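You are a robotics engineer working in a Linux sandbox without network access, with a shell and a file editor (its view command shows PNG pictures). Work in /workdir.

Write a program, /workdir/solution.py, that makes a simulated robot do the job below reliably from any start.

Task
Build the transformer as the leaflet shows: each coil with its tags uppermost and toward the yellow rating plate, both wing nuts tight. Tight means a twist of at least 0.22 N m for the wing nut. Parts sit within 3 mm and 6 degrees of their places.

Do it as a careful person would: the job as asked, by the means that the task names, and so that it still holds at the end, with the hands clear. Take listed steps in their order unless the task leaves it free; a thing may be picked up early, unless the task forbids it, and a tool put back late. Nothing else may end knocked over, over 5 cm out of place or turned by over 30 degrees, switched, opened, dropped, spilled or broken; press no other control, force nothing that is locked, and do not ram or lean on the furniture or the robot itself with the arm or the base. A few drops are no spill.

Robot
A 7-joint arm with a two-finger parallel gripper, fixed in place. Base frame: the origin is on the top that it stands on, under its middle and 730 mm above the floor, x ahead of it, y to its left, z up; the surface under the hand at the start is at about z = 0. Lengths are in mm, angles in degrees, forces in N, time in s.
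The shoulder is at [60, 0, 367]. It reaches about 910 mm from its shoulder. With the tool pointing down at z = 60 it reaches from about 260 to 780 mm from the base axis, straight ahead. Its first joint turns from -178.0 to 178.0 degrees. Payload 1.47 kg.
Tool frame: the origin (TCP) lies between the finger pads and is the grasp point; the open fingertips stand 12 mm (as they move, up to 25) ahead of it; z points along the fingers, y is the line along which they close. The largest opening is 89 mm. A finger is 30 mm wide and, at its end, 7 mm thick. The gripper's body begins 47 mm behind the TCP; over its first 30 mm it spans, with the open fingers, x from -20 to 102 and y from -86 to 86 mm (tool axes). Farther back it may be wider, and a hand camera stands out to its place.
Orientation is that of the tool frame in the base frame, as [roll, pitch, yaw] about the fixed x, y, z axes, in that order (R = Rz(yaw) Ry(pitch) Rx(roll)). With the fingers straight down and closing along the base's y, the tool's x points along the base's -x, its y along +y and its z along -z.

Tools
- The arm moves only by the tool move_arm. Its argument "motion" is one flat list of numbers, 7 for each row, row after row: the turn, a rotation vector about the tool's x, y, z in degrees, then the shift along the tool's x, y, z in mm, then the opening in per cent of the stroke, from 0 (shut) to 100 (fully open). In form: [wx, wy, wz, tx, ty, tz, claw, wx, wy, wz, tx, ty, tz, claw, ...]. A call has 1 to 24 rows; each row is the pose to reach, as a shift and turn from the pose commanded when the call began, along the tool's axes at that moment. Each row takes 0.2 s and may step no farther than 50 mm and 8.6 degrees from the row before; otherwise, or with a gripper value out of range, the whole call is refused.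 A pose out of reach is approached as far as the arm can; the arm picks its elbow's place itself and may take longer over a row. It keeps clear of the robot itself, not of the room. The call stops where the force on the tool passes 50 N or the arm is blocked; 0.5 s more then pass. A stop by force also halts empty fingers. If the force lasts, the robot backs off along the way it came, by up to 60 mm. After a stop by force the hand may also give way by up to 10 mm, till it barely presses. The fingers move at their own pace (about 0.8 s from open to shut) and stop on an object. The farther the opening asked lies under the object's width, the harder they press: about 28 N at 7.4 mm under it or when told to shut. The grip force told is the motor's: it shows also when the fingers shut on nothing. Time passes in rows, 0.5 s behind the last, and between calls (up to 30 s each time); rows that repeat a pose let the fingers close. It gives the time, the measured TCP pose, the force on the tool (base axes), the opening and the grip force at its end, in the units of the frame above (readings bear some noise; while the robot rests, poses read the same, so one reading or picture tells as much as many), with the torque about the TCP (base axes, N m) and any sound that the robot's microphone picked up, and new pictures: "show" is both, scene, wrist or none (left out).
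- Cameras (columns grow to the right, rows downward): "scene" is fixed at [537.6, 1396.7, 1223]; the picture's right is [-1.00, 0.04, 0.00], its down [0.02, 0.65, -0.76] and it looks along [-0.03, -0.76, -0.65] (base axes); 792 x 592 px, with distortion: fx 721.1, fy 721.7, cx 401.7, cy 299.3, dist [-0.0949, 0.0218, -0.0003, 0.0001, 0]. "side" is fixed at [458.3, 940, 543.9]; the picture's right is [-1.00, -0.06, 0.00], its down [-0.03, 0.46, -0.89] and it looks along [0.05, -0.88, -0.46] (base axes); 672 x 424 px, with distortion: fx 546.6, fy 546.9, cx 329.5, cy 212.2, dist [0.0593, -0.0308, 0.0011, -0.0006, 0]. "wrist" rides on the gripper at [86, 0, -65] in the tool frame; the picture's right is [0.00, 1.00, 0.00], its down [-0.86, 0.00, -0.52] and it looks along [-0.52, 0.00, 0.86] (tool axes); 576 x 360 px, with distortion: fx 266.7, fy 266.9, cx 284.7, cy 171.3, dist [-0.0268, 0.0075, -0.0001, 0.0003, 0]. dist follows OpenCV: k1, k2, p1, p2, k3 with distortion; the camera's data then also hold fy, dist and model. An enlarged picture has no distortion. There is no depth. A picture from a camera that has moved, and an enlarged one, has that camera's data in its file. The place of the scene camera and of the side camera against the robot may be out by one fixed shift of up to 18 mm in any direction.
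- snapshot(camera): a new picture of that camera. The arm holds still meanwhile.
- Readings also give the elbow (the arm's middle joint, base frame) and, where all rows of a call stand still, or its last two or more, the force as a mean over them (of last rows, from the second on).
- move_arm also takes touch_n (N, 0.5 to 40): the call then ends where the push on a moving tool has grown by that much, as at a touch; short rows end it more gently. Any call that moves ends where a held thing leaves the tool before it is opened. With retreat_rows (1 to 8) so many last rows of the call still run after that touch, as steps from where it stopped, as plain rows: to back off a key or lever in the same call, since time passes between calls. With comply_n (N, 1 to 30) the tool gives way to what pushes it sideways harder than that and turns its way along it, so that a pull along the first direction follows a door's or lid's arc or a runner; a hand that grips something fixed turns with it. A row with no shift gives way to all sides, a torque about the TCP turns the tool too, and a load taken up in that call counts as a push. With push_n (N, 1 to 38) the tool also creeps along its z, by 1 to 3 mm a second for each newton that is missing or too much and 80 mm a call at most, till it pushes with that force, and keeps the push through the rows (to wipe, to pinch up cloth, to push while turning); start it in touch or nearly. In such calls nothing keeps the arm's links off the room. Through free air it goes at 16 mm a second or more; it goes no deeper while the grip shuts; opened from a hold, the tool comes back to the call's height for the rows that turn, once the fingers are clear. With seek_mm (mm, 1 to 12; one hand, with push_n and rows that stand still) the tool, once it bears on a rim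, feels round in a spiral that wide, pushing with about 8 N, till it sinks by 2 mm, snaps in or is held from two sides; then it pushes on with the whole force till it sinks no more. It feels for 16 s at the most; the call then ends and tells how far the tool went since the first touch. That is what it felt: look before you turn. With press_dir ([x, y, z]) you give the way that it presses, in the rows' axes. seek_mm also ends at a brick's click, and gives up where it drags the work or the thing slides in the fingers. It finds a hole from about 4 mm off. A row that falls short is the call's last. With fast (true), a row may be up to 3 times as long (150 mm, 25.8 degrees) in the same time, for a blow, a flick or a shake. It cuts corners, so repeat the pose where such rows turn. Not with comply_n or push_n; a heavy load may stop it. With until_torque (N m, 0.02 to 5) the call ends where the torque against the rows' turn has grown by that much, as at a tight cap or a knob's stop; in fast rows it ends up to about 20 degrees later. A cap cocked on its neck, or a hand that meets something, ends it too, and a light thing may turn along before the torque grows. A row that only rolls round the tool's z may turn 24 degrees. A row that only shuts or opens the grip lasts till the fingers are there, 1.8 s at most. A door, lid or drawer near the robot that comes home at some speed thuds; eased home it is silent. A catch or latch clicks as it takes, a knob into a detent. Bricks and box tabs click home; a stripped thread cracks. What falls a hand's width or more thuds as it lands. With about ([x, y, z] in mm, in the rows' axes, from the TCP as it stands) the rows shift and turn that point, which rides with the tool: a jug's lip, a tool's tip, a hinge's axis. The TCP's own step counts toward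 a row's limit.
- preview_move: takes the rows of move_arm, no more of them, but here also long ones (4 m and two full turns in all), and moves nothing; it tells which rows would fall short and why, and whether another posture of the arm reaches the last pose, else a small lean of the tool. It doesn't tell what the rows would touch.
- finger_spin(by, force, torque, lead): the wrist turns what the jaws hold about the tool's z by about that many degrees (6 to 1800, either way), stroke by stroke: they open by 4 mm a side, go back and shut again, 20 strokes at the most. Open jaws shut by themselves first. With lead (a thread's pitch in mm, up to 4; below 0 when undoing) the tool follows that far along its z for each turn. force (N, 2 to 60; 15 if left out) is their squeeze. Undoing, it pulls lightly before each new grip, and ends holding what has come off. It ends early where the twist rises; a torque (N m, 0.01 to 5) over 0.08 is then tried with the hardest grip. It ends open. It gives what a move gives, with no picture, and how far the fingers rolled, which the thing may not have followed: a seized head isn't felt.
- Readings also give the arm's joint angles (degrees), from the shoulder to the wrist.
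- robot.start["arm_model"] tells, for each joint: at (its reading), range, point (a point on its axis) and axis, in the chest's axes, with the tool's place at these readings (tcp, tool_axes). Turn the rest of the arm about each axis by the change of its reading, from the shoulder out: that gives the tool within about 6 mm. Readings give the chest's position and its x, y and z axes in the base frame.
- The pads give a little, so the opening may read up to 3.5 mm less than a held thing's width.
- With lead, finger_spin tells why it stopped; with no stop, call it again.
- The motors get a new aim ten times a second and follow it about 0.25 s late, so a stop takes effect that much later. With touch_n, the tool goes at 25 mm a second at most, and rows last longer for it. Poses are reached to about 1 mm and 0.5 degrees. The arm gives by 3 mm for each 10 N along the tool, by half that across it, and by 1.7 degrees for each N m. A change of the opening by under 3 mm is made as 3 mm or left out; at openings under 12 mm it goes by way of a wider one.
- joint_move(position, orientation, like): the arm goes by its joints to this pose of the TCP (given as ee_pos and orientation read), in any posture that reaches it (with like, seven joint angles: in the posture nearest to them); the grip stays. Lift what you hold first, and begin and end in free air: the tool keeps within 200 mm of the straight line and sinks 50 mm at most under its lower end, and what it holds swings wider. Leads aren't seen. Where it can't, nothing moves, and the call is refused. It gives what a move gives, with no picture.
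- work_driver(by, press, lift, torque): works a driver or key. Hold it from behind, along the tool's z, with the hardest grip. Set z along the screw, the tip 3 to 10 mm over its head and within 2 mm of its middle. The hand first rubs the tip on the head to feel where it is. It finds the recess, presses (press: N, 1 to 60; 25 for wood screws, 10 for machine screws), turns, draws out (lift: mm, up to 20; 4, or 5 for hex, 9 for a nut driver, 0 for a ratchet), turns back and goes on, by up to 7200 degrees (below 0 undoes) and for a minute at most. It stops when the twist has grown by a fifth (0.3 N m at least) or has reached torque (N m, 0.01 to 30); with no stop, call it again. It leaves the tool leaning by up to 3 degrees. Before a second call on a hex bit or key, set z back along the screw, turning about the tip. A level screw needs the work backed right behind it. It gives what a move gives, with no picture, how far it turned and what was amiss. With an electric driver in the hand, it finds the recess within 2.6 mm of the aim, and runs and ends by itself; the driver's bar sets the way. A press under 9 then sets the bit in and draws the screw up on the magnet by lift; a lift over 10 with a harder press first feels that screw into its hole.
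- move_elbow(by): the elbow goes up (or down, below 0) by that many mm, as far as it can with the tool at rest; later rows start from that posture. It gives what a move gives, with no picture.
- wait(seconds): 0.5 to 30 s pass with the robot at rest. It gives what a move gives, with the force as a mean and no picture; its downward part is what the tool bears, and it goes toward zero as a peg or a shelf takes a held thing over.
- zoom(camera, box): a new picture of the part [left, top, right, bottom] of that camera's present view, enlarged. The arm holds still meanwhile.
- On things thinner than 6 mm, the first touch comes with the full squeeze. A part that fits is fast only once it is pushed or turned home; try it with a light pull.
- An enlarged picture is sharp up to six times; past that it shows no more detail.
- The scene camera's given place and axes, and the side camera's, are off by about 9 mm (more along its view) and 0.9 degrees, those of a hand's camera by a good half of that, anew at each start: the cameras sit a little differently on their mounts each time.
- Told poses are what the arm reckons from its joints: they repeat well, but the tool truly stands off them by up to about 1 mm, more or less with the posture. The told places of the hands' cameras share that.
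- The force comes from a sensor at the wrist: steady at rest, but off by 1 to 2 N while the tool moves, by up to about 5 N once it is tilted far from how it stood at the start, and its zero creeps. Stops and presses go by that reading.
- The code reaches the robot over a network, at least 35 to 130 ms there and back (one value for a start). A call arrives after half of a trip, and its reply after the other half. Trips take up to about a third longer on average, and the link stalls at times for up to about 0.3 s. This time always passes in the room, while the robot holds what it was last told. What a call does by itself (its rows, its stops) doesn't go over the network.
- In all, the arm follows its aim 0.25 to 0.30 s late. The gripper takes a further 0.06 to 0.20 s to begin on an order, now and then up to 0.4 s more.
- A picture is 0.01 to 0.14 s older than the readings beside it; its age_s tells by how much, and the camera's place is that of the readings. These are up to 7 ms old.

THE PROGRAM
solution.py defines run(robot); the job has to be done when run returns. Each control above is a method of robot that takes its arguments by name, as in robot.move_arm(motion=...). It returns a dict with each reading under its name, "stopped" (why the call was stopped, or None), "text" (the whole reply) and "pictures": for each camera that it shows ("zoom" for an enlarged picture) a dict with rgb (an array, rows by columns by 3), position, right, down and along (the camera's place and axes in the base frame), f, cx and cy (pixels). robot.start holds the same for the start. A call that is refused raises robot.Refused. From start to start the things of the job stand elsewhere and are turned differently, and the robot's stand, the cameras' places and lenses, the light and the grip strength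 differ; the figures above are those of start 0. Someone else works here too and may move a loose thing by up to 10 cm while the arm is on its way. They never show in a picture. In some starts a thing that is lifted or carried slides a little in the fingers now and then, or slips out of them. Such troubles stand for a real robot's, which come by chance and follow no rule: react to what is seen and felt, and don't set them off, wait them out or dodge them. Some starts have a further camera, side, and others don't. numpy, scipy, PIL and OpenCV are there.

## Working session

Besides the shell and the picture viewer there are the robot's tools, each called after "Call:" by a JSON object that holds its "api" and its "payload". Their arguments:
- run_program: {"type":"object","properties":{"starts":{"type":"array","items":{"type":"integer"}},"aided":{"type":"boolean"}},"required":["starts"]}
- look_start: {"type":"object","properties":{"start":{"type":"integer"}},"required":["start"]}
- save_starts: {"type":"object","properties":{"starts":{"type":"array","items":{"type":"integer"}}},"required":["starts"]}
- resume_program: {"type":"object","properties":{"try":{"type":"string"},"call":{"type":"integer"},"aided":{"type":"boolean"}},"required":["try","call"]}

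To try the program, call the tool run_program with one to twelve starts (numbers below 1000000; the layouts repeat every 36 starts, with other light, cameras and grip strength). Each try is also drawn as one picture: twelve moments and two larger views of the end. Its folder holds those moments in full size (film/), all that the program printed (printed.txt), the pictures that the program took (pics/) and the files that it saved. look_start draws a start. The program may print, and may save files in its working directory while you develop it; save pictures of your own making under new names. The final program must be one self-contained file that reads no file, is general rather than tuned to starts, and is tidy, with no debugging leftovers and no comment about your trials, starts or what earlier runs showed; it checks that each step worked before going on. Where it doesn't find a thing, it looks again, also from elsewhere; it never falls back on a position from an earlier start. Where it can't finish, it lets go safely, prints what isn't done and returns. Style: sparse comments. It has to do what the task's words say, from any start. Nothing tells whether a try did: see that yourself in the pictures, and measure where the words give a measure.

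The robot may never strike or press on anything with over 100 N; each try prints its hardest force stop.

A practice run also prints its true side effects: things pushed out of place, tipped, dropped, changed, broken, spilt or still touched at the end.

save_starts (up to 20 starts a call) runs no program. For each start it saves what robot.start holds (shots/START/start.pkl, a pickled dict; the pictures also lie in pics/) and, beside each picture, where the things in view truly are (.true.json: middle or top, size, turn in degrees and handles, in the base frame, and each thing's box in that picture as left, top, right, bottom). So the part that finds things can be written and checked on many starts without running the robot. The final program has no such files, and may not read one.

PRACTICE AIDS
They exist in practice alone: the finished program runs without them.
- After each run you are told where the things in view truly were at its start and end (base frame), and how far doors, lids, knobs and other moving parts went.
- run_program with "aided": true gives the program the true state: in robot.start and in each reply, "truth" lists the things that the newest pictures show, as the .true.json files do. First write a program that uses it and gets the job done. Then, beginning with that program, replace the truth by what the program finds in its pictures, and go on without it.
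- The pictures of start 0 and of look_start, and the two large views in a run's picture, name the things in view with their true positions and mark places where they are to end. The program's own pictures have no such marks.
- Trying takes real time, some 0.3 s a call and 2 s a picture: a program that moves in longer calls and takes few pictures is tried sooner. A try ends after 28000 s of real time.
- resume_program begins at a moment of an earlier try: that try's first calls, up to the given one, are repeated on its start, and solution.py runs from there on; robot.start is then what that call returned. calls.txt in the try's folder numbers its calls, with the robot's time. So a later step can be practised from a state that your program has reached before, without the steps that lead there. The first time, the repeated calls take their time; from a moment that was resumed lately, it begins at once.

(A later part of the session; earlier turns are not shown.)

```bash
cd /workdir && cat src/d_kin.py src/e_arm.py && cat dev_tail.py x_nuts.py
```

```text
# ---------------------------------------------------------------- kinematics

SHOULDER = np.array([60, 0, 367.0])
UPPER_ARM = np.array([52.5, 0, 293])
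FOREARM = np.array([-77.5, 0, 342.5])
WRIST_TO_TCP = np.array([-76, 0, 246.9])
JOINT_LOW = np.array([-175, -116, -175, -3, -175, -90, -175])
JOINT_HIGH = np.array([175, 118, 175, 181, 175, 145, 175])
BALL = 54


def forward(q):
    """The tool's poses at these joint angles, and the middles of balls that cover the arm."""
    q = np.asarray(q, float)
    R3 = rot(2, q[..., 0]) @ rot(1, q[..., 1]) @ rot(2, q[..., 2])
    R4 = R3 @ rot(1, q[..., 3])
    R5 = R4 @ rot(2, q[..., 4])
    R6 = R5 @ rot(1, q[..., 5])
    elbow = SHOULDER + R3 @ UPPER_ARM
    wrist = elbow + R4 @ FOREARM
    balls = [elbow + R3 @ (0, y, 0) for y in (-45, 45)]
    balls += [elbow + R4 @ (-77.5, 0, z) for z in (90, 170, 250)]
    balls += [wrist + R5 @ (0, y, 0) for y in (-40, 40)]
    balls += [wrist + R6 @ (-76, 0, z) for z in (10, 70)]
    return pose(R6 @ rot(2, q[..., 6] + 180), wrist + R6 @ WRIST_TO_TCP), np.stack(balls, -2)


def solutions(tool):
    """Joint angles that reach a pose, sampled over the last joint."""
    q7 = np.arange(-168, 169, 3.0)
    R6 = tool[:3, :3] @ rot(2, -q7 - 180)
    reach = tool[:3, 3] - R6 @ WRIST_TO_TCP - SHOULDER
    a, b = norm(UPPER_ARM), norm(FOREARM)
    cosine = (norm(reach) ** 2 - a * a - b * b) / (2 * a * b)
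    q4 = np.degrees(np.arccos(np.clip(cosine, -1, 1))) + angle(UPPER_ARM, FOREARM)
    reach4 = rot(1, -q4) @ UPPER_ARM + FOREARM
    reach6 = np.einsum('nji,nj->ni', R6, reach)
    sine = -reach6[:, 1] / reach4[:, 0]
    real = (np.abs(cosine) < 0.985) & (np.abs(sine) < 0.97)
    q4, q7, R6, reach4, reach6, sine = (v[real] for v in (q4, q7, R6, reach4, reach6, sine))
    found = []
    for q5 in (np.degrees(np.arcsin(sine)), wrap(180 - np.degrees(np.arcsin(sine)))):
        q6 = wrap(heading((reach4[:, 2], reach4[:, 0] * np.cos(np.radians(q5))))
                  - heading((reach6[:, 2], reach6[:, 0])))
        R3 = R6 @ rot(1, -q6) @ rot(2, -q5) @ rot(1, -q4)
        q1, q3 = heading((R3[:, 0, 2], R3[:, 1, 2])), heading((-R3[:, 2, 0], R3[:, 2, 1]))
        q2 = np.degrees(np.arccos(np.clip(R3[:, 2, 2], -1, 1)))
        found += [np.c_[q1, q2, q3, q4, q5, q6, q7],
                  np.c_[wrap(q1 + 180), -q2, wrap(q3 + 180), q4, q5, q6, q7]]
    q = np.concatenate(found)
    return q[((q > JOINT_LOW + 6) & (q < JOINT_HIGH - 6)).all(1)]


def strain(q):
    """How awkward postures are: near a joint's limit, twisted, or with the elbow low."""
    room = np.minimum(q - JOINT_LOW, JOINT_HIGH - q)
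    elbow = (rot(1, q[:, 1]) @ rot(2, q[:, 2]) @ UPPER_ARM)[:, 2]
    return (10 * np.maximum(18 - room, 0).sum(1) + 0.5 * (297 - elbow)
            + 0.6 * np.abs(q[:, 2]) + 0.3 * np.abs(q[:, 4]))


def nearest(tool, joints):
    """The posture at a pose that is nearest to the given one, or None if all are far from it."""
    q = solutions(tool)
    far = norm(q - joints)
    return q[far.argmin()] if len(q) and far.min() < 70 else None


def raised(joints):
    """Some postures above the given one, drawn inward or outward."""
    tool = forward(joints)[0]
    inward = unit((SHOULDER - tool[:3, 3]) * (1, 1, 0))
    moves = ((70, 0), (70, 70), (150, 0), (150, 90), (150, -60), (240, 0), (240, 150), (0, 130))
    found = (nearest(shift(*(min(rise, 340 - tool[2, 3]) * Z + pull * inward)) @ tool, joints)
             for rise, pull in moves)
    return [q for q in found if q is not None]


def scattered(joints):
    """Some postures about the given one, with the tool higher or farther out."""
    q = joints + np.random.default_rng(0).normal(size=(200, 7)) * (15, 15, 15, 15, 25, 20, 30)
    q = q[((q > JOINT_LOW + 6) & (q < JOINT_HIGH - 6)).all(1)]
    moves = forward(q)[0][:, :3, 3] - forward(joints)[0][:3, 3]
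    outward = unit((forward(joints)[0][:3, 3] - SHOULDER) * (1, 1, 0))
    return q[np.argsort(-unit(moves) @ (Z + 0.3 * outward))[:15]]


class Space:
    """What the robot has to keep clear of: (shape, pose, margin) for each obstacle."""

    def __init__(self, obstacles):
        self.frames = np.concatenate([T @ shape.frames for shape, T, _ in obstacles])
        self.halves = np.concatenate([shape.halves + margin for shape, _, margin in obstacles])

    def blocks(self, shape, poses, margin=0):
        frames = poses[..., None, :, :] @ shape.frames
        halves = shape.halves + np.broadcast_to(margin, poses.shape[:-2])[..., None, None]
        return overlap(frames.reshape(-1, 4, 4), halves.reshape(-1, 3), self.frames, self.halves)

    def admits(self, q, margin=10):
        balls = forward(q)[1]
        room = beyond(balls.reshape(-1, 3), self.frames, self.halves).min(1)
        return room.reshape(balls.shape[:-1]).min(-1) > BALL + margin

    def posture(self, tool, joints, also=()):
        """An easy posture at a pose, from which the arm can also go on to the other poses."""
        q = solutions(tool)
        if not len(q):
            return None
        q = q[self.admits(q)]
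        for best in q[np.argsort(strain(q) + 0.1 * np.abs(q - joints).sum(1))][:24:6]:
            further = [nearest(other, best) for other in also]
            if all(p is not None and self.admits(p) for p in further):
                return best
        return None


# ---------------------------------------------------------------- the arm

FULL_WIDTH = 88.8
STILL = np.zeros(6)
CAMERA = pose(rot(1, -31.2) @ rot(2, 90), (86.4, 0, -64.3))


def viewpoint(point, bearing, lean, distance, above=0):
    """The tool's pose at which the camera, on the side of the bearing, looks at a point."""
    R = rot(2, bearing) @ rot(1, -lean) @ rot(0, 180)
    return pose(R, point - R @ apply(CAMERA, (0, -above, distance)))


@dataclass
class Load:
    """What the fingers hold: its shape, its pose in the tool's frame and its width."""
    shape: Shape
    pose: np.ndarray
    width: float


class Arm:
    def __init__(self, robot):
        self.robot = robot
        self.mount = CAMERA
        self.opening = FULL_WIDTH
        self.load = None
        self.refused = []
        self.note(robot.start)

    def note(self, reply):
        R = Rotation.from_euler('xyz', reply['orientation'], degrees=True).as_matrix()
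        self.tool = pose(R, reply['ee_pos'])
        self.joints = np.array(reply['joint angles'], float)
        self.force, self.moment = np.array(reply['force']), np.array(reply['moment'])
        self.width = reply['width']
        return reply.get('stopped')

    def rows(self, steps, **options):
        """Runs rows of (turn, shift); tells why they were stopped, if they were."""
        claw = np.clip(100 * self.opening / FULL_WIDTH, 0, 100)
        motion = [float(v) for step in steps for v in (*step, claw)]
        return self.note(self.robot.move_arm(motion=motion, **options))

    def jaws(self, opening, then=(STILL,), **options):
        """Opens or shuts the fingers, then runs these rows."""
        self.opening = opening
        return self.rows([STILL, *then], **options)

    def carried(self):
        return [] if self.load is None else [(self.load.shape, self.tool @ self.load.pose)]

    def lost(self):
        """Whether the fingers have shut where they should hold a load."""
        return self.load is not None and self.width < 0.6 * self.load.width - 0.5

    def glide(self, goal, step=25, **options):
        """Moves in a straight line; tells whether it got there."""
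        way = inverse(self.tool) @ goal
        way = np.r_[rotvec(way[:3, :3]), way[:3, 3]]
        n = int(min(max(norm(way[:3]) / 6, norm(way[3:]) / step) + 1, 24))
        stopped = self.rows(np.outer(np.arange(1, n + 1) / n, way), **options)
        distance, turned = gap(self.tool, goal)
        return not stopped and distance < 3 and turned < 2

    def blocked(self, space, tools, margin):
        if space.blocks(hand_shape(round(self.width)), tools, margin):
            return True
        return self.load is not None and space.blocks(self.load.shape, tools @ self.load.pose, margin)

    def is_free(self, space, a, b, ends, margin):
        """Whether the even way between two postures is free; less room will do near the ends."""
        q = np.linspace(a, b, int(norm(b - a) / 1.8) + 3)
        tools = forward(q)[0]
        path = tools[:, :3, 3]
        if norm(path[:, None] - np.linspace(path[0], path[-1], 20)).min(1).max() > 130:
            return False
        if any(norm(a - start) + norm(b - end) < 40 for start, end in self.refused):
            return False
        if path[:, 2].min() < min(path[0, 2], path[-1, 2]) - 30:
            return False
        margins = np.minimum(2 * norm(q[:, None] - ends).min(1) - 5, margin)
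        return space.admits(q, margins).all() and not self.blocked(space, tools, margins)

    def route(self, space, goal):
        """The quickest free way to a posture, by way of others if need be."""
        ends = np.array([self.joints, goal])
        bearings = [heading(tool[:3, 3] - SHOULDER) for tool in forward(ends)[0]]
        rests = [(bearing, -15, 0, 140, 0, 55, roll) for bearing in np.linspace(*bearings, 3)
                 for roll in (ends[:, 6].mean(), -90, 0, 90)[:1 + 3 * bool(self.refused)]]
        plain = np.array([*ends, *rests, *raised(ends[0]), *raised(ends[1])])
        for margin, detours in ((22, False), (8, False), (8, True)):
            nodes = np.r_[plain, scattered(ends[0]), scattered(ends[1])] if detours else plain
            costs = np.abs(nodes[:, None] - nodes).max(2) + 40 - 40 * np.eye(len(nodes))
            queue, reached = [(0, 0, [0])], set()
            while queue:
                _, spent, way = heapq.heappop(queue)
                here = way[-1]
                if here in reached or reached and not self.is_free(space, *nodes[way[-2:]], ends, margin):
                    continue
                if here == 1:
                    return nodes[way[1:]]
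                reached.add(here)
                for k, cost in enumerate(spent + costs[here]):
                    heapq.heappush(queue, (cost + costs[k, 1], cost, way + [k]))
        return None

    def swing_to(self, q):
        """Moves by the joints; tells whether the arm got there."""
        tool = forward(q)[0]
        angles = Rotation.from_matrix(tool[:3, :3]).as_euler('xyz', degrees=True)
        try:
            stopped = self.note(self.robot.joint_move(
                position=tool[:3, 3].tolist(), orientation=angles.tolist(), like=q.tolist()))
        except self.robot.Refused:
            return False
        return not stopped and gap(self.tool, tool)[0] < 8

    def follow(self, route):
        """Goes through postures, in short pieces where the wrist turns over, to keep to the way."""
        for end in route:
            start = self.joints
            flip = abs(end[4] - start[4]) if max(abs(end[4]), abs(start[4])) > 70 else 0
            for q in np.linspace(start, end, int(flip / (28 if self.load else 55)) + 2)[1:]:
                before = self.joints
                if not self.swing_to(q):
                    if not self.lost():
                        self.refused.append((start, end))
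                        self.swing_to(before)
                    return False
        return True

    def reach(self, space, posture):
        for _ in range(5):
            route = self.route(space, posture)
            if route is None:
                break
            if self.follow(route):
                return True
            if self.lost():
                break
        return False

    def unwind(self):
        """Turns the last joint to its middle and brings the elbow up, in free air."""
        if abs(self.joints[2]) > 40:
            self.follow([np.r_[self.joints[:6], 0]])
            self.note(self.robot.move_elbow(by=200))

    def picture(self, points=None):
        """A picture of the wrist camera, enlarged about these points."""
        size = np.array([576, 360])
        low, high = np.zeros(2), size
        if points is not None:
            seen = apply(inverse(self.tool @ self.mount), points)
            pixels = (284.7, 171.3) + 266.7 * seen[:, :2] / np.maximum(seen[:, 2:], 20)
            extent = size * np.clip((np.ptp(pixels, axis=0) / size).max(), 1 / 6, 1)
            low = np.clip((pixels.min(0) + pixels.max(0) - extent) / 2, 0, size - extent)
            high = low + extent
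        reply = self.robot.zoom(camera='wrist', box=[int(round(v)) for v in (*low, *high)])
        return Picture(reply['pictures']['zoom'], self)




# ======================= development logging
import pickle, time, traceback
np.set_printoptions(precision=1, suppress=True, linewidth=170)
DEV = dict(calls=[], events=[], truth={}, pics=[])
_file = open('debug.txt', 'w')
def say(*a):
    print(f"[{len(DEV['calls'])} {DEV.get('t',0):.0f}s]", *a, file=_file, flush=True)
T0 = [0]
class _Robot:
    def __init__(s, r): s.r = r; s.start = r.start; s.Refused = r.Refused
    def __getattr__(s, name):
        f = getattr(s.r, name)
        def call(**k):
            try: rep = f(**k)
            except s.Refused as e:
                say('REFUSED', name, str(e)[:200], np.array(k.get('like', ())), [c[2]['joint angles'] for c in DEV['calls'] if 'joint angles' in c[2]][-1:]); raise
            if rep.get('time_s', 0) > T0[0] + 1600: raise SystemError('dev time limit')
            DEV['t'] = rep.get('time_s', DEV.get('t', 0))
            DEV['calls'].append((name, k, {a: b for a, b in rep.items() if a != 'pictures'}))
            if rep.get('stopped') or 'sound' in rep or 'heard' in rep.get('text', ''): say('  stop:', name, str(rep.get('stopped'))[:70], rep.get('sound', ''), np.array(rep.get('force', ())))
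            return rep
        return call
LAST = [None]
_pinit = Picture.__init__
def _init(self, data, arm):
    _pinit(self, data, arm); self.index = len(DEV['pics']); LAST[0] = self
    DEV['pics'].append(dict(call=len(DEV['calls']), tool=arm.tool, width=arm.width, joints=arm.joints, mount=arm.mount, load=arm.load is not None, f=data['f'], cx=data['cx'], cy=data['cy'],
                            png=cv2.imencode('.png', data['rgb'])[1]))
Picture.__init__ = _init
def show(t):
    if t is None: return 'None'
    up = t.pose[2, :3]
    return f"{t.kind.name} {t.middle} tilt {angle(t.pose[:3,2],Z):.0f} yaw {heading(t.pose[:3,0]):.0f} m{t.merit:.0f} s{t.share:.2f} p{[p.index for p in t.pictures]}"
def pack(t): return None if t is None else dict(kind=t.kind.name, pose=t.pose, merit=t.merit, share=t.share, pics=[p.index for p in t.pictures])
_add = Bench.add
def add(self, thing):
    r = _add(self, thing); say('add' if r else 'rej', show(thing)); DEV['events'].append(('add' if r else 'rej', pack(thing), len(DEV['pics']) - 1)); return r
Bench.add = add
def traced(cls, name, before=None, after=None):
    f = getattr(cls, name)
    def g(self, *a, **k):
        if before: say(name, before(self, *a, **k))
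        try: r = f(self, *a, **k)
        except Trouble as e:
            if not hasattr(e, 'told'): say(name, 'TROUBLE', e); e.told = 1; DEV['events'].append(('state', state(getattr(self, 'bench', self)), len(DEV['calls']))); print('TROUBLE', name, e)
            raise
        if after: say(name, '->', after(self, r, *a, **k))
        return r
    setattr(cls, name, g)
def state(b): return dict(core=b.core, room=b.room, leaflet=b.leaflet, boards=dict(b.boards), things=[pack(t) for t in b.things], built=[(k.kind.name, s) for k, s in b.built.items()], mount=b.arm.mount, joints=b.arm.joints)
def _explored(b, r):
    DEV['explored'] = state(b)
    print(f"explored t={DEV['t']:.0f} pics={len(DEV['pics'])} things={len(b.things)} boards={len(b.boards)} leaflet={b.leaflet is not None}")
    return '\n   '.join(['', *map(show, b.things)])
traced(Bench, 'spot_core', after=lambda b, r: show(r))
traced(Bench, 'find_core', after=lambda b, r: (b.core[:3, 3], heading(b.core[:3, 0]), (inverse(CAMERA) @ b.arm.mount)[:3, 3]))
traced(Bench, 'fixture', after=lambda b, r, s, P, p: (p.index, None if r is None else ((inverse(b.room) @ r)[:3, 3], heading((inverse(b.room) @ r)[:3, 0]), judge(s, r, p, [o for o in b.bodies() if o[0] is not s]))))
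traced(Bench, 'look_at', after=lambda b, r, *a: (r, a))
traced(Bench, 'review', before=lambda b, *a, **k: len(DEV['pics']))
traced(Bench, 'explore', after=_explored)
def G(g): return None if g is None else f"cost {g.cost:.0f} {'push' if g.pinch is None else 'XYZ'[g.pinch.axis.argmax()]} lean {lean(g.tool):.0f} tcp {g.tool[:3,3]} open {g.opening} slant {g.slant}"
def H(j): return None if j.arm.load is None else f"held {j.held[:3,3]} rot {rotvec(j.held[:3,:3] @ np.round(j.held[:3,:3]).T) if abs(np.linalg.det(np.round(j.held[:3,:3]))-1)<.1 else j.held[2,:3]} w {j.arm.width}"
def _st(j, *a): DEV['events'].append(('state', state(j.bench), len(DEV['calls']))); return ''
traced(Job, 'install', before=lambda j, s: f"======== {s.kind.name} {s.x} {s.z}" + _st(j))
traced(Job, 'choose', after=lambda j, r, s: f"{show(r[0])} {G(r[1])}")
traced(Job, 'approach', after=lambda j, r, *a: G(r[1]))
traced(Job, 'take', after=lambda j, r, *a: H(j))
_mh = Job.measure_hold
def mh(j):
    before = j.held if j.arm.load is not None else None
    r = _mh(j); p = LAST[0]
    DEV['events'].append(('held', dict(kind=j.kind.name, before=before, after=j.held), p.index))
    say('hold', r, H(j), 'moved', np.array(gap(before, j.held)), f's{judge(j.kind.shape, j.arm.tool @ j.held, p)[1]:.2f} p{p.index}'); return r
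Job.measure_hold = mh
_fc = Bench.follow_core
def fc(b, *guess):
    before = b.core; r = _fc(b, *guess); p = LAST[0]; DEV['events'].append(('core', b.core, p.index))
    say('core', r, b.core[:3, 3], f"{heading(b.core[:3,0]):.1f} d {b.core[:3,3]-before[:3,3]} s{judge(CORE.shape, b.core, p, b.bodies(CORE.shape))[1]:.2f} p{p.index}"); return r
Bench.follow_core = fc
traced(Job, 'lower', after=lambda j, r, *a: f"short {r:.1f} z {j.arm.tool[2,3]:.1f} F {j.arm.force}")
traced(Job, 'slide_on', before=lambda j, s, slide: f"slide {slide} lean {lean(j.arm.tool):.0f} off {(inverse(j.bench.core) @ j.arm.tool @ j.held)[:3,3] - (s.x,0,0)}", after=lambda j, r, *a: r)
traced(Job, 'start_nut', before=lambda j: f"off {(inverse(j.bench.core) @ j.arm.tool @ j.held)[:3,3]} J7 {j.arm.joints[6]}", after=lambda j, r: (r, j.arm.tool[:3, 3], j.arm.force))
traced(Job, 'feel_down', after=lambda j, r, h, rest, s: f'{r} z {j.arm.tool[2,3]-h:.1f} F {j.arm.force-rest}')
traced(Job, 'give', before=lambda j, rest: f"z {j.arm.tool[:3,3]} F {j.arm.force - rest} M {j.arm.moment[2]} J7 {j.arm.joints[6]} w {j.arm.width}")
traced(Job, 'snug', after=lambda j, r, slack: f"{r} slack {slack} J7 {j.arm.joints[6]} {[c[2]['moment'][2] for c in DEV['calls'][-12:] if 'moment' in c[2]]}")
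traced(Job, 'run_down', after=lambda j, r, *a: (r, j.arm.tool[:3, 3]))
traced(Job, 'retighten', after=lambda j, r, *a: r)
traced(Job, 'push', after=lambda j, r, t, g: g.push)
traced(Bench, 'refind_core')
traced(Job, 'put_on', after=lambda j, r, s: r)
traced(Job, 'set_down', after=lambda j, r: j.last_place)
traced(Bench, 'seated', after=lambda j, r, s: f"{r} {j.seen[0][:3,3]} {rotvec(j.seen[0][:3,:3])} m{j.seen[1][0]:.0f} s{j.seen[1][1]:.2f} p{LAST[0].index}")
traced(Bench, 'look_about', before=lambda b, near: ([k.name for k in b.missing()], near))
traced(Job, 'advance')
traced(Job, 'recover')
#MORE
_run = run
def run(robot):
    t0 = time.time(); T0[0] = robot.start['time_s']
    try: _run(_Robot(robot))
    except Exception:
        say(traceback.format_exc()); print(traceback.format_exc()[-200:])
    finally:
        print(f"t={DEV.get('t',0):.0f} real={time.time()-t0:.0f} cpu={time.process_time():.0f} calls={len(DEV['calls'])}")
        pickle.dump(DEV, open('dev.pkl', 'wb'))

# ---- nuts only: get each nut into the wing grip, then put it aside
def _put(j, seat):
    ok = placement(j.bench, j.bench.space(), seat, j.held, j.pinch.width) is not None
    say('NUT READY' if ok else 'needs regrip', H(j))
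    if ok:
        print('ready', H(j)); j.set_down(); j.bench.things.pop(); j.bench.built[seat] = inverse(j.bench.core) @ shift(*j.last_place); raise StopIteration
    return False
Job.put_on = _put
_inst = Job.install
def _i(j, s):
    if s.kind is NUT:
        try: _inst(j, s)
        except StopIteration: pass
Job.install = _i
Job.secure = lambda j, s: None
```

```bash
cd /workdir && cat src/c_vision.py; cat dev.py lg.sh resume.py; cat /tmp/t11.py; cat /tmp/calls.py
```

```text
# ---------------------------------------------------------------- vision

DIRECTIONS = 12


class Edges:
    """Gradients of a picture's log colours, at a coarser scale."""

    def __init__(self, rgb, shrink):
        small = cv2.resize(rgb.astype(np.float32), None, fx=1 / shrink, fy=1 / shrink,
                           interpolation=cv2.INTER_AREA)
        small = np.log(cv2.GaussianBlur(small, (0, 0), 0.8) + 20)
        self.x, self.y = cv2.Sobel(small, -1, 1, 0) / 8, cv2.Sobel(small, -1, 0, 1) / 8
        self.size = np.hypot(norm(self.x), norm(self.y))
        self.shrink, self.faint = shrink, max(0.018, 2.5 * float(np.quantile(self.size, 0.4)))

    def cells(self, pixels):
        return (pixels + 0.5) / self.shrink - 0.5

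    def strength(self, response):
        """From 0 for none to 1 for a clear edge."""
        square = np.maximum(response, 0) ** 2
        return square / (square + self.faint ** 2)

    def profiles(self, pixels, normals, steps):
        """The response to edges along a line across each pixel."""
        probes = (self.cells(pixels)[:, None] + steps[:, None] * normals[:, None]).astype(np.float32)
        x, y = (cv2.remap(g, probes, None, cv2.INTER_LINEAR) for g in (self.x, self.y))
        nx, ny = normals.T[:, :, None, None]
        return norm(x * nx + y * ny) - norm(x * ny - y * nx)

    def maps(self):
        """For each direction, how near each cell is to such an edge, from 0 to 100."""
        maps = []
        for a in np.arange(DIRECTIONS) * np.pi / DIRECTIONS:
            c, s = np.float32(np.cos(a)), np.float32(np.sin(a))
            found = self.strength(norm(self.x * c + self.y * s) - 1.5 * norm(self.x * s - self.y * c))
            maps.append(65 * cv2.GaussianBlur(cv2.dilate(found, None), (0, 0), 0.8) + 35 * found)
        return np.array(maps).astype(np.uint8)


class Picture:
    """An undistorted picture of the wrist camera."""

    def __init__(self, data, arm):
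        self.rgb, self.focal = data['rgb'], data['f']
        self.centre = np.array([data['cx'], data['cy']])
        self.arm, self.tool, self.joints = arm, arm.tool, arm.joints
        self.covers = [(finger_shape(round(arm.width) + 3 * (arm.load is not None)), arm.tool)]
        self.levels = {}

    @property
    def camera(self):
        return self.tool @ self.arm.mount

    def project(self, points):
        seen = apply(inverse(self.camera), points)
        return self.centre + self.focal * seen[..., :2] / np.maximum(seen[..., 2:], 1)

    def rays(self, pixels):
        flat = (pixels - self.centre) / self.focal
        return np.concatenate([flat, np.ones_like(flat[..., :1])], -1) @ self.camera[:3, :3].T

    def locate(self, pixels, height):
        """Where the pixels' rays meet level planes."""
        eye, rays = self.camera[:3, 3], self.rays(pixels)
        return eye + rays * ((height - eye[2]) / np.minimum(rays[..., 2], -0.05))[..., None]

    def grain(self, point):
        """The size of a pixel at a point."""
        return max(apply(inverse(self.camera), point)[2], 1) / self.focal

    def inside(self, pixels):
        return ((pixels > 3) & (pixels < np.array(self.rgb.shape[1::-1]) - 4)).all(-1)

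    def edges(self, grain, point):
        """The edges at a scale whose cells are about this large at a point."""
        level = max(round(3 * np.log2(grain / self.grain(point))), 0)
        if level not in self.levels:
            self.levels[level] = Edges(self.rgb, 2 ** (level / 3))
        return self.levels[level]

    def uncovered(self, points, others=(), margin=1):
        """Which points lie in the picture, and behind neither the fingers nor the others."""
        flat, eye = points.reshape(-1, 3), self.camera[:3, 3]
        shown, rays = self.inside(self.project(flat)), unit(flat - eye)
        for shape, T in (*self.covers, *others):
            middle = apply(T, shape.middle) - eye
            near = shown & (middle @ middle - (rays @ middle) ** 2 < (shape.radius + margin) ** 2)
            if near.any():
                back = inverse(T)
                shown[near] = ~shape.hides(apply(back, eye)[None], apply(back, flat[near])[None], -margin)[0]
        return shown.reshape(points.shape[:-1])

    def tint(self, points):
        """Logs of red over green and of blue over green at the points that are in view."""
        pixels = self.project(points[self.uncovered(points)]).round().astype(int)
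        colours = np.log(self.rgb[pixels[:, 1], pixels[:, 0]] + 5.0)
        return (colours[:, ::2] - colours[:, 1:2]).T

    def outline(self, shape, poses):
        """A shape's edge points at each pose, their pixels and normals, and which face the eye."""
        eyes = apply(inverse(poses), self.camera[:3, 3])
        local = shape.outline(eyes)
        points = apply(poses, local)
        pixels = self.project(points)
        along = unit(self.project(apply(poses, local + 0.1 * shape.tangents)) - pixels)
        slant = np.abs((unit(local - eyes[:, None]) * shape.tangents).sum(-1))
        shown = (slant < 0.97) & ~shape.hides(eyes, local, 0.2)
        return points, pixels, along[..., ::-1] * (-1, 1), shown

    def visible(self, shape, T, others):
        points, pixels, normals, shown = (v[0] for v in self.outline(shape, T[None]))
        shown &= self.uncovered(points, others)
        return points[shown], pixels[shown], normals[shown], shape.weights[shown]

    def measure(self, shape, T, reach, others=()):
        """Finds the nearest edge for each model point.

        Gives the points, the normals of the planes through the eye and those edges, and
        the edges' strengths.
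        """
        points, pixels, normals, _ = self.visible(shape, T, others)
        if not len(points):
            return points, points, np.zeros(0)
        edges = self.edges(max(reach / 7, 0.2), points.mean(0))
        limit = max(reach / self.grain(points.mean(0)) / edges.shrink, 2)
        steps = np.arange(-int(limit) - 1, int(limit) + 2)
        response = edges.profiles(pixels, normals, steps)
        before, here, after = response[:, :-2], response[:, 1:-1], response[:, 2:]
        peaks = (here > before) & (here >= after)
        offsets = steps[1:-1] + peaks * (before - after) / np.minimum(before - 2 * here + after, -1e-9) / 2
        strengths = peaks * edges.strength(here) * np.exp(-2 * (offsets / limit) ** 2)
        best = np.arange(len(points)), strengths.argmax(1)
        pixels = pixels + edges.shrink * offsets[best][:, None] * normals
        planes = np.cross(self.rays(pixels), self.rays(pixels + normals[:, ::-1] * (-1, 1)))
        return points, unit(planes), strengths[best]

    def evidence(self, shape, T, others=()):
        """The length of a pose's edges that the picture bears out, and their length in view."""
        points, pixels, normals, worth = self.visible(shape, T, others)
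        if not len(points):
            return np.zeros(2)
        grain, edges = self.grain(points.mean(0)), self.edges(0.15 + shape.step / 8, points.mean(0))
        response = edges.profiles(pixels, normals, np.arange(-6, 7))
        here = response[:, 5:8].max(1)
        found = edges.strength(here) * np.clip(here / np.maximum(response[:, 3:10].max(1), 1e-6), 0, 1) ** 2
        apart = pixels[:, None] - pixels
        across = np.abs((apart * normals).sum(-1)) / edges.shrink
        twins = np.maximum(1 - norm(apart) * grain / shape.step, 0) * (across < 2) * (normals @ normals.T) ** 4
        lengths = worth * shape.step / twins.sum(1)
        return np.array([found @ lengths, lengths.sum()])

    def sweep(self, shape, poses, reach, grain, others=()):
        """Slides the outline of each pose over the picture; gives the best places and scores."""
        middles = apply(poses, shape.middle)
        edges = self.edges(grain, middles.mean(0))
        m = int(reach / self.grain(middles.mean(0)) / edges.shrink) + 1
        maps = np.pad(edges.maps, ((0, 0), (m, m + 1), (m, m + 1)))
        windows = sliding_window_view(maps, (2 * m + 1, 2 * m + 1), axis=(1, 2))
        points, pixels, normals, shown = self.outline(shape.thinned(240), poses)
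        places, which = np.unique((points[shown] // 4).astype(np.int64) @ (1, 1 << 12, 1 << 24),
                                  return_index=True, return_inverse=True)[1:]
        shown[shown] = self.uncovered(points[shown][places], others)[which]
        shown &= self.inside(pixels)
        bins = np.round(heading(np.moveaxis(normals, -1, 0)) * DIRECTIONS / 180).astype(int) % DIRECTIONS
        cells = edges.cells(pixels).round().astype(int)
        scores, slides = np.zeros(len(poses)), np.zeros((len(poses), 2))
        for i, use in enumerate(shown):
            sums = windows[bins[i, use], cells[i, use, 1], cells[i, use, 0]].sum(0, np.uint16)
            scores[i] = sums.max() / 100 / (use.sum() + 15)
            slides[i] = np.unravel_index(sums.argmax(), sums.shape)[::-1]
        moved = poses.copy()
        pixels = self.project(middles) + (slides - m) * edges.shrink
        moved[:, :3, 3] += self.locate(pixels, middles[:, 2]) - middles
        return moved, scores

    def peaks(self, values, apart, count):
        """The pixels where a map of the picture is highest, best first."""
        rows, columns = np.nonzero((values == cv2.dilate(values, np.ones((apart, apart)))) & (values > 0))
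        return np.c_[columns, rows][np.argsort(-values[rows, columns])[:count]].astype(float)

    def yellow_spots(self):
        red, green, blue = np.log(cv2.GaussianBlur(self.rgb.astype(np.float32), (0, 0), 3) + 15).transpose(2, 0, 1)
        return self.locate(self.peaks(green - blue - 1.5 * np.abs(red - green) - 0.1, 25, 8), 8)

    def busy_spots(self, known):
        """Places where edges run in several directions, and no known thing hides the bench."""
        height, width = self.rgb.shape[:2]
        grid = np.stack(np.meshgrid(np.arange(1.5, width, 4), np.arange(1.5, height, 4)), -1)
        free = self.uncovered(self.locate(grid, BOARD_TOP + 6), known, 4).astype(np.float32)
        free = cv2.resize(cv2.erode(free, None), None, fx=4, fy=4)[:height, :width]
        edges = self.edges(0.01, self.locate(self.centre, 0))
        weight = free * edges.strength(edges.size / 1.5) / (edges.size + 1e-6) ** 2
        xx, xy, yy = (cv2.GaussianBlur((a * b).sum(-1) * weight, (0, 0), 6)
                      for a, b in itertools.combinations_with_replacement((edges.x, edges.y), 2))
        lesser = (xx + yy - np.hypot(xx - yy, 2 * xy)) / 2
        return self.locate(self.peaks(lesser - 0.025, 21, 40), BOARD_TOP + 6)


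def nudged(T, about, change):
    """A pose turned about a point by change[:3] (radians), then shifted by change[3:6]."""
    return shift(*(about + change[3:6])) @ pose(from_rotvec(np.degrees(change[:3]))) @ shift(*-about) @ T


def weights(picture, point, strengths, misses, reach):
    grain = picture.grain(point)
    return strengths / (0.4 + grain) ** 2 / (1 + (misses / (0.3 * reach + grain / 2)) ** 2)


def fit(shape, T, pictures, slack, others=(), reaches=(4, 3, 2, 1.5, 1, 1), axes=np.eye(3)):
    """Refines a pose; the slack tells how far it may turn and shift along the axes.

    Gives the pose as each picture has it, for they differ a little with the arm's posture.
    """
    first, count = T, len(pictures)
    drift = [min(0.03 + 0.03 * norm((p.joints - pictures[-1].joints)[:6]),
                 0.4 + 0.004 * norm(p.camera[:3, 3] - T[:3, 3])) for p in pictures]
    stiffness = np.diag(np.r_[np.radians(slack[:3]), slack[3:], np.repeat(drift, 3)] ** -2.0)
    for part in (np.s_[:3, :3], np.s_[3:6, 3:6]):
        stiffness[part] = axes @ stiffness[part] @ axes.T
    offsets = np.zeros((count, 3))
    for reach in reaches:
        middle = apply(T, shape.middle)
        strayed = np.r_[np.radians(rotvec(T[:3, :3] @ first[:3, :3].T)),
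                        middle - apply(first, shape.middle), offsets.ravel()]
        normal, pull = stiffness.copy(), -stiffness @ strayed
        for k, picture in enumerate(pictures):
            points, planes, strengths = picture.measure(shape, shift(*offsets[k]) @ T, reach, others)
            misses = ((points - picture.camera[:3, 3]) * planes).sum(1)
            J = np.c_[np.cross(points - middle, planes), planes, np.kron(np.eye(count)[k], planes)]
            weighted = J.T * weights(picture, middle, strengths, misses, reach)
            normal += weighted @ J
            pull -= weighted @ misses
        change = np.linalg.solve(normal, pull)
        T, offsets = nudged(T, middle, change), offsets + change[6:].reshape(-1, 3)
    return np.array([shift(*offset) @ T for offset in offsets])


def judge(shape, T, picture, others=()):
    """A pose's merit (edges borne out against edges missed), and the share that is borne out."""
    found, length = picture.evidence(shape, T, others)
    return np.array([found - 0.4 * length, found / (length + 20)])


def calibrate(arm, shape, pictures, poses):
    """Finds how the camera sits on the hand from views of a thing that stands level on the bench.

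    The poses are the thing's as each picture alone has it; gives its true pose.
    """
    T = shift(*np.mean(poses, 0)[:2, 3]) @ turn(2, heading(poses[-1][:3, 0]))
    slack = np.r_[np.radians((0.1, 0.1, 9)), 99, 99, 0.2, np.radians((0.6, 0.6, 0.5)), 6, 6, 6]
    stiffness, told = slack ** -2.0, arm.mount
    for reach in (2, 3, 2, 2, 1.5, 1.5, 1, 1, 1):
        off = inverse(told) @ arm.mount
        strayed = np.r_[np.radians(rotvec(swing(Z, T[:3, 2]))), 0, 0, T[2, 3],
                        np.radians(rotvec(off[:3, :3])), off[:3, 3]]
        normal, pull = np.diag(stiffness), -stiffness * strayed
        for picture, seen in zip(pictures, poses):
            points, planes, strengths = picture.measure(shape, seen, reach)
            R, eye = picture.camera[:3, :3], picture.camera[:3, 3]
            trust = weights(picture, T[:3, 3], strengths, ((points - eye) * planes).sum(1), reach)
            points = apply(T @ inverse(seen), points)
            J = np.c_[np.cross(points - T[:3, 3], planes), planes,
                      -np.cross(points - eye, planes) @ R, -planes @ R]
            normal += (J.T * trust) @ J
            pull -= (J.T * trust) @ ((points - eye) * planes).sum(1)
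        change = np.linalg.solve(normal, pull)
        T = nudged(T, T[:3, 3], change[:6])
        arm.mount = arm.mount @ nudged(np.eye(4), np.zeros(3), change[6:])
        poses = [T] * len(pictures)
    return T


from lib import *
import glob
KN={k.name:k for k in (*KINDS,CORE)}
class Run:
    def __init__(s,tag):
        s.dir=sorted(glob.glob(f'/workdir/runs/{tag}' if '_' in str(tag) else f'/workdir/runs/*_start{tag}'))[-1]
        s.D=pickle.load(open(s.dir+'/dev.pkl','rb')); s.cache={}
    def pic(s,i,mount=None,load=False):
        d=s.D['pics'][i]; a=DArm(); a.load=True if load or d.get('load') else None; a.tool,a.width,a.joints=d['tool'],d['width'],d['joints']; a.mount=s.D.get('explored',d)['mount'] if mount is None else mount
        p=Picture(dict(rgb=cv2.imdecode(d['png'],1),f=d['f'],cx=d['cx'],cy=d['cy']),a); p.index=i%len(s.D['pics']); return p
    def thing(s,t): return Thing(KN[t['kind']],t['pose'],[s.pic(i) for i in t['pics']],t['merit'],t['share'])
    def bench(s,st=None,pictures=True):
        st=st or s.D['explored']; a=DArm(); a.mount=st['mount']; a.joints=st['joints']; b=Bench(a)
        b.core,b.room,b.leaflet,b.boards=st['core'],st['room'],st['leaflet'],dict(st['boards'])
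        b.things=[s.thing(t) if pictures else Thing(KN[t['kind']],t['pose'],[],t['merit'],t['share']) for t in st['things']]; b.built={s_:T for s_,(k,T) in zip(SEATS,st['built'])}; return b
def show(t):
    if t is None: return 'None'
    return f"{t.kind.name} {t.middle.round(1)} tilt {angle(t.pose[:3,2],Z):.0f} yaw {heading(t.pose[:3,0]):.0f} m{t.merit:.0f} s{t.share:.2f}"
def crop(pic,thing,k=1,text=''):
    return overlay(pic,[thing.body],k,text)
def at(r,call=None,kind=None):
    """bench+arm as of a call number (1-based count of calls done)"""
    D=r.D; call=call or len(D['calls'])
    st=[e for e in D['events'] if e[0]=='state' and e[2]<=call][-1][1]; b=r.bench(st,pictures=False)
    rep=[c[2] for c in D['calls'][:call] if 'ee_pos' in c[2]][-1]
    a=Arm.__new__(Arm); a.mount=st['mount']; a.opening=0; a.load=None; a.refused=[]; a.note(rep); b.arm=a
    if kind:
        h=[e for e in D['events'] if e[0]=='held' and D['pics'][e[2]]['call']<=call][-1]; a.load=Load(kind.shape,h[1]['after'],a.width)
        m=apply(a.tool@a.load.pose,kind.shape.middle); b.things.remove(min((t for t in b.things if t.kind is kind),key=lambda t:norm((t.middle-m)[:2])))
    return b,a

TN={'collar':'fibre collar','yoke':'laminated yoke','strap':'clamp strap','core':'transformer core'}
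def truth_err(r,i,kind,T):
    """error of a pose against the truth logged with picture i: middle, tilt"""
    c=r.D['calls'][r.D['pics'][i]['call']-1][2].get('truth',[]); m=apply(T,kind.shape.middle)
    c=[t for t in c if t['name']==TN.get(kind.name,kind.name)]
    if not c: return np.full(3,np.nan),np.nan
    t=min(c,key=lambda t:norm(np.array(t['centre'])-m)); tl=angle(T[:3,2],Z)
    return m-t['centre'],min(abs(tl-t['tilt']),abs(180-tl-t['tilt']))
#!/bin/sh
# compact log: lg.sh run [from-pattern]
sed -n "/${2:-install ====}/,\$p" runs/$1/debug.txt | grep -v '^  \(File\|  \)' | grep -v 'review \|^$' | awk '!/ hold True/ || ($0 !~ /moved \[[01]\.[0-9 ] +[01]\./)' | grep -v ' give z\| core True\| take -> \| put_on -> True\| slide_on -> True\|lower -> short -\?0\.\| approach -> ' | cut -c1-${3:-190}
"""resume.py RUN SEAT [extra.py]: builds a solution that resumes RUN at the start of that seat's install"""
import sys,pickle,base64,glob,os
D=pickle.load(open(f'/workdir/runs/{sys.argv[1]}/dev.pkl','rb')); k=int(sys.argv[2])
e=[e for e in D['events'] if e[0]=='state' and len(e[1]['built'])==k][0]
src=''.join(open(f).read() for f in sorted(glob.glob('/workdir/src/*.py')))
tail=open('/workdir/dev_tail.py').read().replace('#MORE',f'''
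import base64
def _explore(b):
    st = pickle.loads(base64.b64decode({base64.b64encode(pickle.dumps(e[1]))!r})); KN = {{k.name: k for k in KINDS}}
    b.core, b.room, b.leaflet, b.boards, b.arm.mount = st['core'], st['room'], st['leaflet'], st['boards'], st['mount']
    b.things = [Thing(KN[t['kind']], t['pose'], [], t['merit'], t['share']) for t in st['things']]
    b.built = {{s: T for s, (k, T) in zip(SEATS, st['built'])}}; DEV['explored'] = state(b); b.arm.opening = b.arm.width
Bench.explore = _explore; Arm.unwind = lambda a: None
_install = Job.install
Job.install = lambda j, s: _install(j, s) if SEATS.index(s) >= {k} else None
'''+(open(sys.argv[3]).read() if len(sys.argv)>3 else ''))
open('/workdir/solution.py','w').write(src+tail)
n=e[2]
while D['calls'][n-1][0]=='zoom': n-=1
print('resume at call',n+len(open(f'/workdir/runs/{sys.argv[1]}/calls.txt').readlines())-len(D['calls']))
import sys; sys.path.insert(0,'/workdir')
from dev import *
def plan(tag,verbose=True):
  r=Run(tag); b=r.bench(pictures=False); b.arm.tool=forward(b.arm.joints)[0]
  for seat in SEATS:
    t0=time.time(); plans=[(t,best_grip(b,t,seat)) for t in b.things if t.kind is seat.kind]; none=[p[0] for p in plans if not p[1]]; plans=[p for p in plans if p[1]]
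    if not plans:
        for t in none: P=best_push(b,t); print(tag,show(t),'NO PLAN; push',None if P is None else (P.tool[:3,3],P.push),f'{time.time()-t0:.1f}s')
        b.built.append((seat.kind,seat.pose)); b.things=[t for t in b.things if t not in none[:1]]; continue
    t,g=min(plans,key=lambda p:p[1].cost); b.things.remove(t); held=g.pinch.held(g.tool,squared(t)); pl=placement(b,b.space(),seat,held,g.pinch.width)
    if pl: info=f'slide {pl[2]} lean {lean(pl[1]@inverse(held)):.0f}'
    else:
        P=free_place(b,t.kind,held,g.pinch.width); info=f'stage up {P[2,:3]} lean {lean(P@inverse(held)):.0f}' if P is not None else 'NO PLACE'
    if verbose or g.cost>60 or g.slant: print(f'{tag} {seat.kind.name[:6]} r{norm((t.middle-SHOULDER)[:2]):.0f} up {t.pose[2,:3]} cost {g.cost:.0f} ax {g.pinch.axis.argmax()} lean {lean(g.tool):.0f} slant {g.slant} at {apply(held,g.pinch.centre).round(0)} open {g.opening} | {info} | {time.time()-t0:.1f}s')
    b.built.append((seat.kind,seat.pose))
if __name__=='__main__':
  for tag in sys.argv[1:]: plan(tag,False)
import pickle,sys
D=pickle.load(open(f'/workdir/runs/{sys.argv[1]}/dev.pkl','rb')); a,b=int(sys.argv[2]),int(sys.argv[3]); name=sys.argv[4] if len(sys.argv)>4 else 'nut'
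import numpy as np
for i,c in enumerate(D['calls'][a-1:b],a):
    r=c[2]; m=c[1].get('motion',[]); p=r.get('ee_pos')
    tr=[(t['centre'],t['yaw'],t['tilt'],t['foot_top_z']) for t in r.get('truth',[]) if name in t['name'] and (p is None or np.hypot(*(np.array(t['centre'])-p)[:2])<150)]
    print(i,c[0][:5],len(m)//7,round(m[-1]) if m else '',r.get('time_s'),p,r.get('width'),r.get('grasp_force'),r.get('force'),tr if c[0]!='zoom' else [k for k,q in enumerate(D['pics']) if q['call']==i])
```

```bash
cd /workdir && ls runs | tr '\n' ' '; echo; grep -i "nut" tab.txt | head -80 | cut -c1-150; cat ed.py
```

```text
002_start1 004_start0 005_start0 006_start0 007_start0 008_start0 009_start0 010_start0 010_start31 011_start12 011_start30 011_start31 012_start0 012_start31 013_start3 014_start3 015_start11 015_start3 016_start11 017_start11 018_start11 018_start3 019_start11 020_start0 020_start1 020_start17 020_start7 
   wing nut [193.0, -265.0, 11.0] r=327 [38.0, 15.0, 21.0] -160.0 0 [0.0, 21.0] 
   wing nut [787.0, 295.0, 8.0] r=840 [38.0, 15.0, 21.0] 141.0 90 [0.0, 15.0] 
   wing nut [390.0, -48.0, 7.0] r=392 [38.0, 15.0, 21.0] -137.0 88 [-6.0, 21.0] 
   wing nut [408.0, 558.0, 8.0] r=691 [38.0, 15.0, 21.0] 92.0 90 [0.0, 15.0] 
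   wing nut [98.0, -446.0, 8.0] r=456 [38.0, 15.0, 21.0] 150.0 90 [0.0, 15.0] 
   wing nut [487.0, 139.0, 17.0] r=506 [38.0, 15.0, 21.0] 122.0 90 [9.0, 24.0] 
   wing nut [25.0, -286.0, 20.0] r=287 [38.0, 15.0, 21.0] -135.0 0 [9.0, 30.0] 
   wing nut [393.0, 151.0, 8.0] r=421 [38.0, 15.0, 21.0] -59.0 86 [-6.0, 22.0] 
   wing nut [67.0, -389.0, 8.0] r=394 [38.0, 15.0, 21.0] -72.0 90 [0.0, 15.0] 
   wing nut [533.0, 295.0, 8.0] r=609 [38.0, 15.0, 21.0] -7.0 90 [0.0, 15.0] 
   wing nut [105.0, -437.0, 8.0] r=449 [38.0, 15.0, 21.0] 112.0 83 [-7.0, 23.0] 
   wing nut [541.0, 23.0, 16.0] r=541 [38.0, 15.0, 21.0] 114.0 90 [4.0, 29.0] 
   wing nut [111.0, -356.0, 8.0] r=372 [38.0, 15.0, 21.0] 14.0 90 [0.0, 15.0] 
   wing nut [590.0, 169.0, 17.0] r=613 [38.0, 15.0, 21.0] 67.0 90 [9.0, 24.0] 
   wing nut [170.0, -371.0, 8.0] r=408 [38.0, 15.0, 21.0] 75.0 82 [-7.0, 24.0] 
   wing nut [648.0, 278.0, 7.0] r=705 [38.0, 15.0, 21.0] 109.0 117 [-5.0, 18.0] 
   wing nut [137.0, -285.0, 8.0] r=316 [38.0, 15.0, 21.0] -51.0 90 [0.0, 15.0] 
   wing nut [441.0, 253.0, 17.0] r=508 [38.0, 15.0, 21.0] 169.0 90 [9.0, 24.0] 
   wing nut [63.0, -352.0, 8.0] r=357 [38.0, 15.0, 21.0] 131.0 90 [0.0, 15.0] 
   wing nut [514.0, 100.0, 17.0] r=523 [38.0, 15.0, 21.0] 117.0 90 [9.0, 24.0] 
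   wing nut [117.0, -283.0, 8.0] r=306 [38.0, 15.0, 21.0] 91.0 90 [0.0, 15.0] 
   wing nut [630.0, 173.0, 17.0] r=653 [38.0, 15.0, 21.0] 89.0 90 [9.0, 24.0] 
   wing nut [93.0, -206.0, 20.0] r=226 [38.0, 15.0, 21.0] -142.0 0 [9.0, 30.0] 
   wing nut [582.0, 354.0, 8.0] r=681 [38.0, 15.0, 21.0] 101.0 90 [0.0, 15.0] 
   wing nut [-76.0, -274.0, 8.0] r=284 [38.0, 15.0, 21.0] 81.0 90 [0.0, 15.0] 
   wing nut [517.0, -405.0, 8.0] r=656 [38.0, 15.0, 21.0] -81.0 91 [-5.0, 21.0] 
   wing nut [386.0, -183.0, 8.0] r=427 [38.0, 15.0, 21.0] -102.0 82 [-7.0, 24.0] 
   wing nut [671.0, 274.0, 17.0] r=724 [38.0, 15.0, 21.0] -10.0 90 [9.0, 24.0] 
   wing nut [35.0, -355.0, 8.0] r=356 [38.0, 15.0, 21.0] 128.0 90 [0.0, 15.0] 
   wing nut [529.0, 201.0, 17.0] r=565 [38.0, 15.0, 21.0] -27.0 90 [9.0, 24.0] 
   wing nut [118.0, -267.0, 8.0] r=291 [38.0, 15.0, 21.0] -4.0 90 [0.0, 15.0] 
   wing nut [612.0, 357.0, 17.0] r=708 [38.0, 15.0, 21.0] -157.0 90 [9.0, 24.0] 
   wing nut [98.0, -370.0, 17.0] r=382 [38.0, 15.0, 21.0] -142.0 90 [9.0, 24.0] 
   wing nut [742.0, -173.0, 8.0] r=761 [38.0, 15.0, 21.0] 152.0 90 [0.0, 15.0] 
   wing nut [163.0, 526.0, 7.0] r=550 [38.0, 15.0, 21.0] -96.0 90 [-5.0, 20.0] 
   wing nut [297.0, -142.0, 7.0] r=329 [38.0, 15.0, 21.0] 16.0 117 [-5.0, 18.0] 
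   wing nut [-60.0, -311.0, 8.0] r=316 [38.0, 15.0, 21.0] -142.0 90 [0.0, 15.0] 
   wing nut [733.0, -311.0, 10.0] r=796 [38.0, 15.0, 21.0] -91.0 73 [0.0, 21.0] 
   wing nut [267.0, -166.0, 17.0] r=314 [38.0, 15.0, 21.0] 25.0 90 [9.0, 24.0] 
   wing nut [546.0, 341.0, 16.0] r=643 [38.0, 15.0, 21.0] 66.0 117 [4.0, 27.0] 
   wing nut [258.0, -311.0, 8.0] r=404 [38.0, 15.0, 21.0] -93.0 85 [-7.0, 23.0] 
   wing nut [451.0, 178.0, 17.0] r=484 [38.0, 15.0, 21.0] 45.0 90 [9.0, 24.0] 
   wing nut [199.0, -321.0, 8.0] r=377 [38.0, 15.0, 21.0] 117.0 84 [-7.0, 23.0] 
   wing nut [538.0, 323.0, 7.0] r=627 [38.0, 15.0, 21.0] -123.0 117 [-5.0, 18.0] 
   wing nut [196.0, -292.0, 8.0] r=351 [38.0, 15.0, 21.0] -105.0 90 [0.0, 15.0] 
   wing nut [554.0, 329.0, 8.0] r=644 [38.0, 15.0, 21.0] 61.0 90 [0.0, 15.0] 
   wing nut [96.0, -332.0, 8.0] r=345 [38.0, 15.0, 21.0] 7.0 90 [0.0, 15.0] 
   wing nut [535.0, 65.0, 17.0] r=538 [38.0, 15.0, 21.0] 53.0 90 [9.0, 24.0] 
   wing nut [99.0, -321.0, 8.0] r=335 [38.0, 15.0, 21.0] -51.0 90 [0.0, 15.0] 
   wing nut [646.0, 270.0, 8.0] r=700 [38.0, 15.0, 21.0] 147.0 90 [0.0, 15.0] 
   wing nut [238.0, -327.0, 7.0] r=404 [38.0, 15.0, 21.0] 17.0 117 [-5.0, 18.0] 
   wing nut [377.0, 143.0, 8.0] r=403 [38.0, 15.0, 21.0] 135.0 86 [-6.0, 22.0] 
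   wing nut [55.0, -434.0, 8.0] r=437 [38.0, 15.0, 21.0] -65.0 90 [0.0, 15.0] 
   wing nut [484.0, 265.0, 8.0] r=551 [38.0, 15.0, 21.0] 15.0 90 [0.0, 15.0] 
   wing nut [195.0, -264.0, 8.0] r=328 [38.0, 15.0, 21.0] 146.0 90 [0.0, 15.0] 
   wing nut [553.0, 324.0, 7.0] r=640 [38.0, 15.0, 21.0] 90.0 88 [-6.0, 21.0] 
   wing nut [171.0, 154.0, 10.0] r=230 [38.0, 15.0, 21.0] 98.0 75 [-1.0, 21.0] 
   wing nut [296.0, -572.0, 8.0] r=644 [38.0, 15.0, 21.0] -81.0 90 [0.0, 15.0] 
   wing nut [55.0, -336.0, 7.0] r=340 [38.0, 15.0, 21.0] 44.0 90 [-5.0, 20.0] 
   wing nut [482.0, 35.0, 17.0] r=483 [38.0, 15.0, 21.0] 77.0 90 [9.0, 24.0] 
   wing nut [25.0, -216.0, 20.0] r=217 [38.0, 15.0, 21.0] -135.0 0 [9.0, 30.0] 
   wing nut [452.0, 114.0, 16.0] r=466 [38.0, 15.0, 21.0] 45.0 90 [4.0, 29.0] 
   wing nut [95.0, -145.0, 20.0] r=173 [38.0, 15.0, 21.0] -135.0 0 [9.0, 30.0] 
   wing nut [454.0, 305.0, 8.0] r=546 [38.0, 15.0, 21.0] 20.0 90 [0.0, 15.0] 
   wing nut [176.0, 595.0, 8.0] r=620 [38.0, 15.0, 21.0] 177.0 90 [0.0, 15.0] 
   wing nut [337.0, -209.0, 8.0] r=396 [38.0, 15.0, 21.0] 75.0 90 [0.0, 15.0] 
   wing nut [160.0, -373.0, 8.0] r=405 [38.0, 15.0, 21.0] -26.0 90 [0.0, 15.0] 
   wing nut [667.0, 88.0, 8.0] r=672 [38.0, 15.0, 21.0] 92.0 90 [0.0, 15.0] 
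   wing nut [138.0, -300.0, 8.0] r=330 [38.0, 15.0, 21.0] -33.0 90 [0.0, 15.0] 
   wing nut [601.0, 252.0, 17.0] r=651 [38.0, 15.0, 21.0] 58.0 90 [9.0, 24.0] 
   wing nut [-46.0, -386.0, 7.0] r=388 [38.0, 15.0, 21.0] 63.0 89 [-6.0, 20.0] 
   wing nut [746.0, -302.0, 8.0] r=804 [38.0, 15.0, 21.0] 147.0 90 [0.0, 15.0] 
def sub(f,a,b,n=1):
    f='/workdir/src/'+f if '/' not in f and f!='dev_tail.py' else f
    s=open(f).read(); assert s.count(a)>=1,(f,a); open(f,'w').write(s.replace(a,b,n))
def between(f,a,b,new):
    f='/workdir/src/'+f if '/' not in f and f!='dev_tail.py' else f
    s=open(f).read(); i=s.index(a); j=s.index(b,i+1) if b else len(s); open(f,'w').write(s[:i]+new+s[j:])
```

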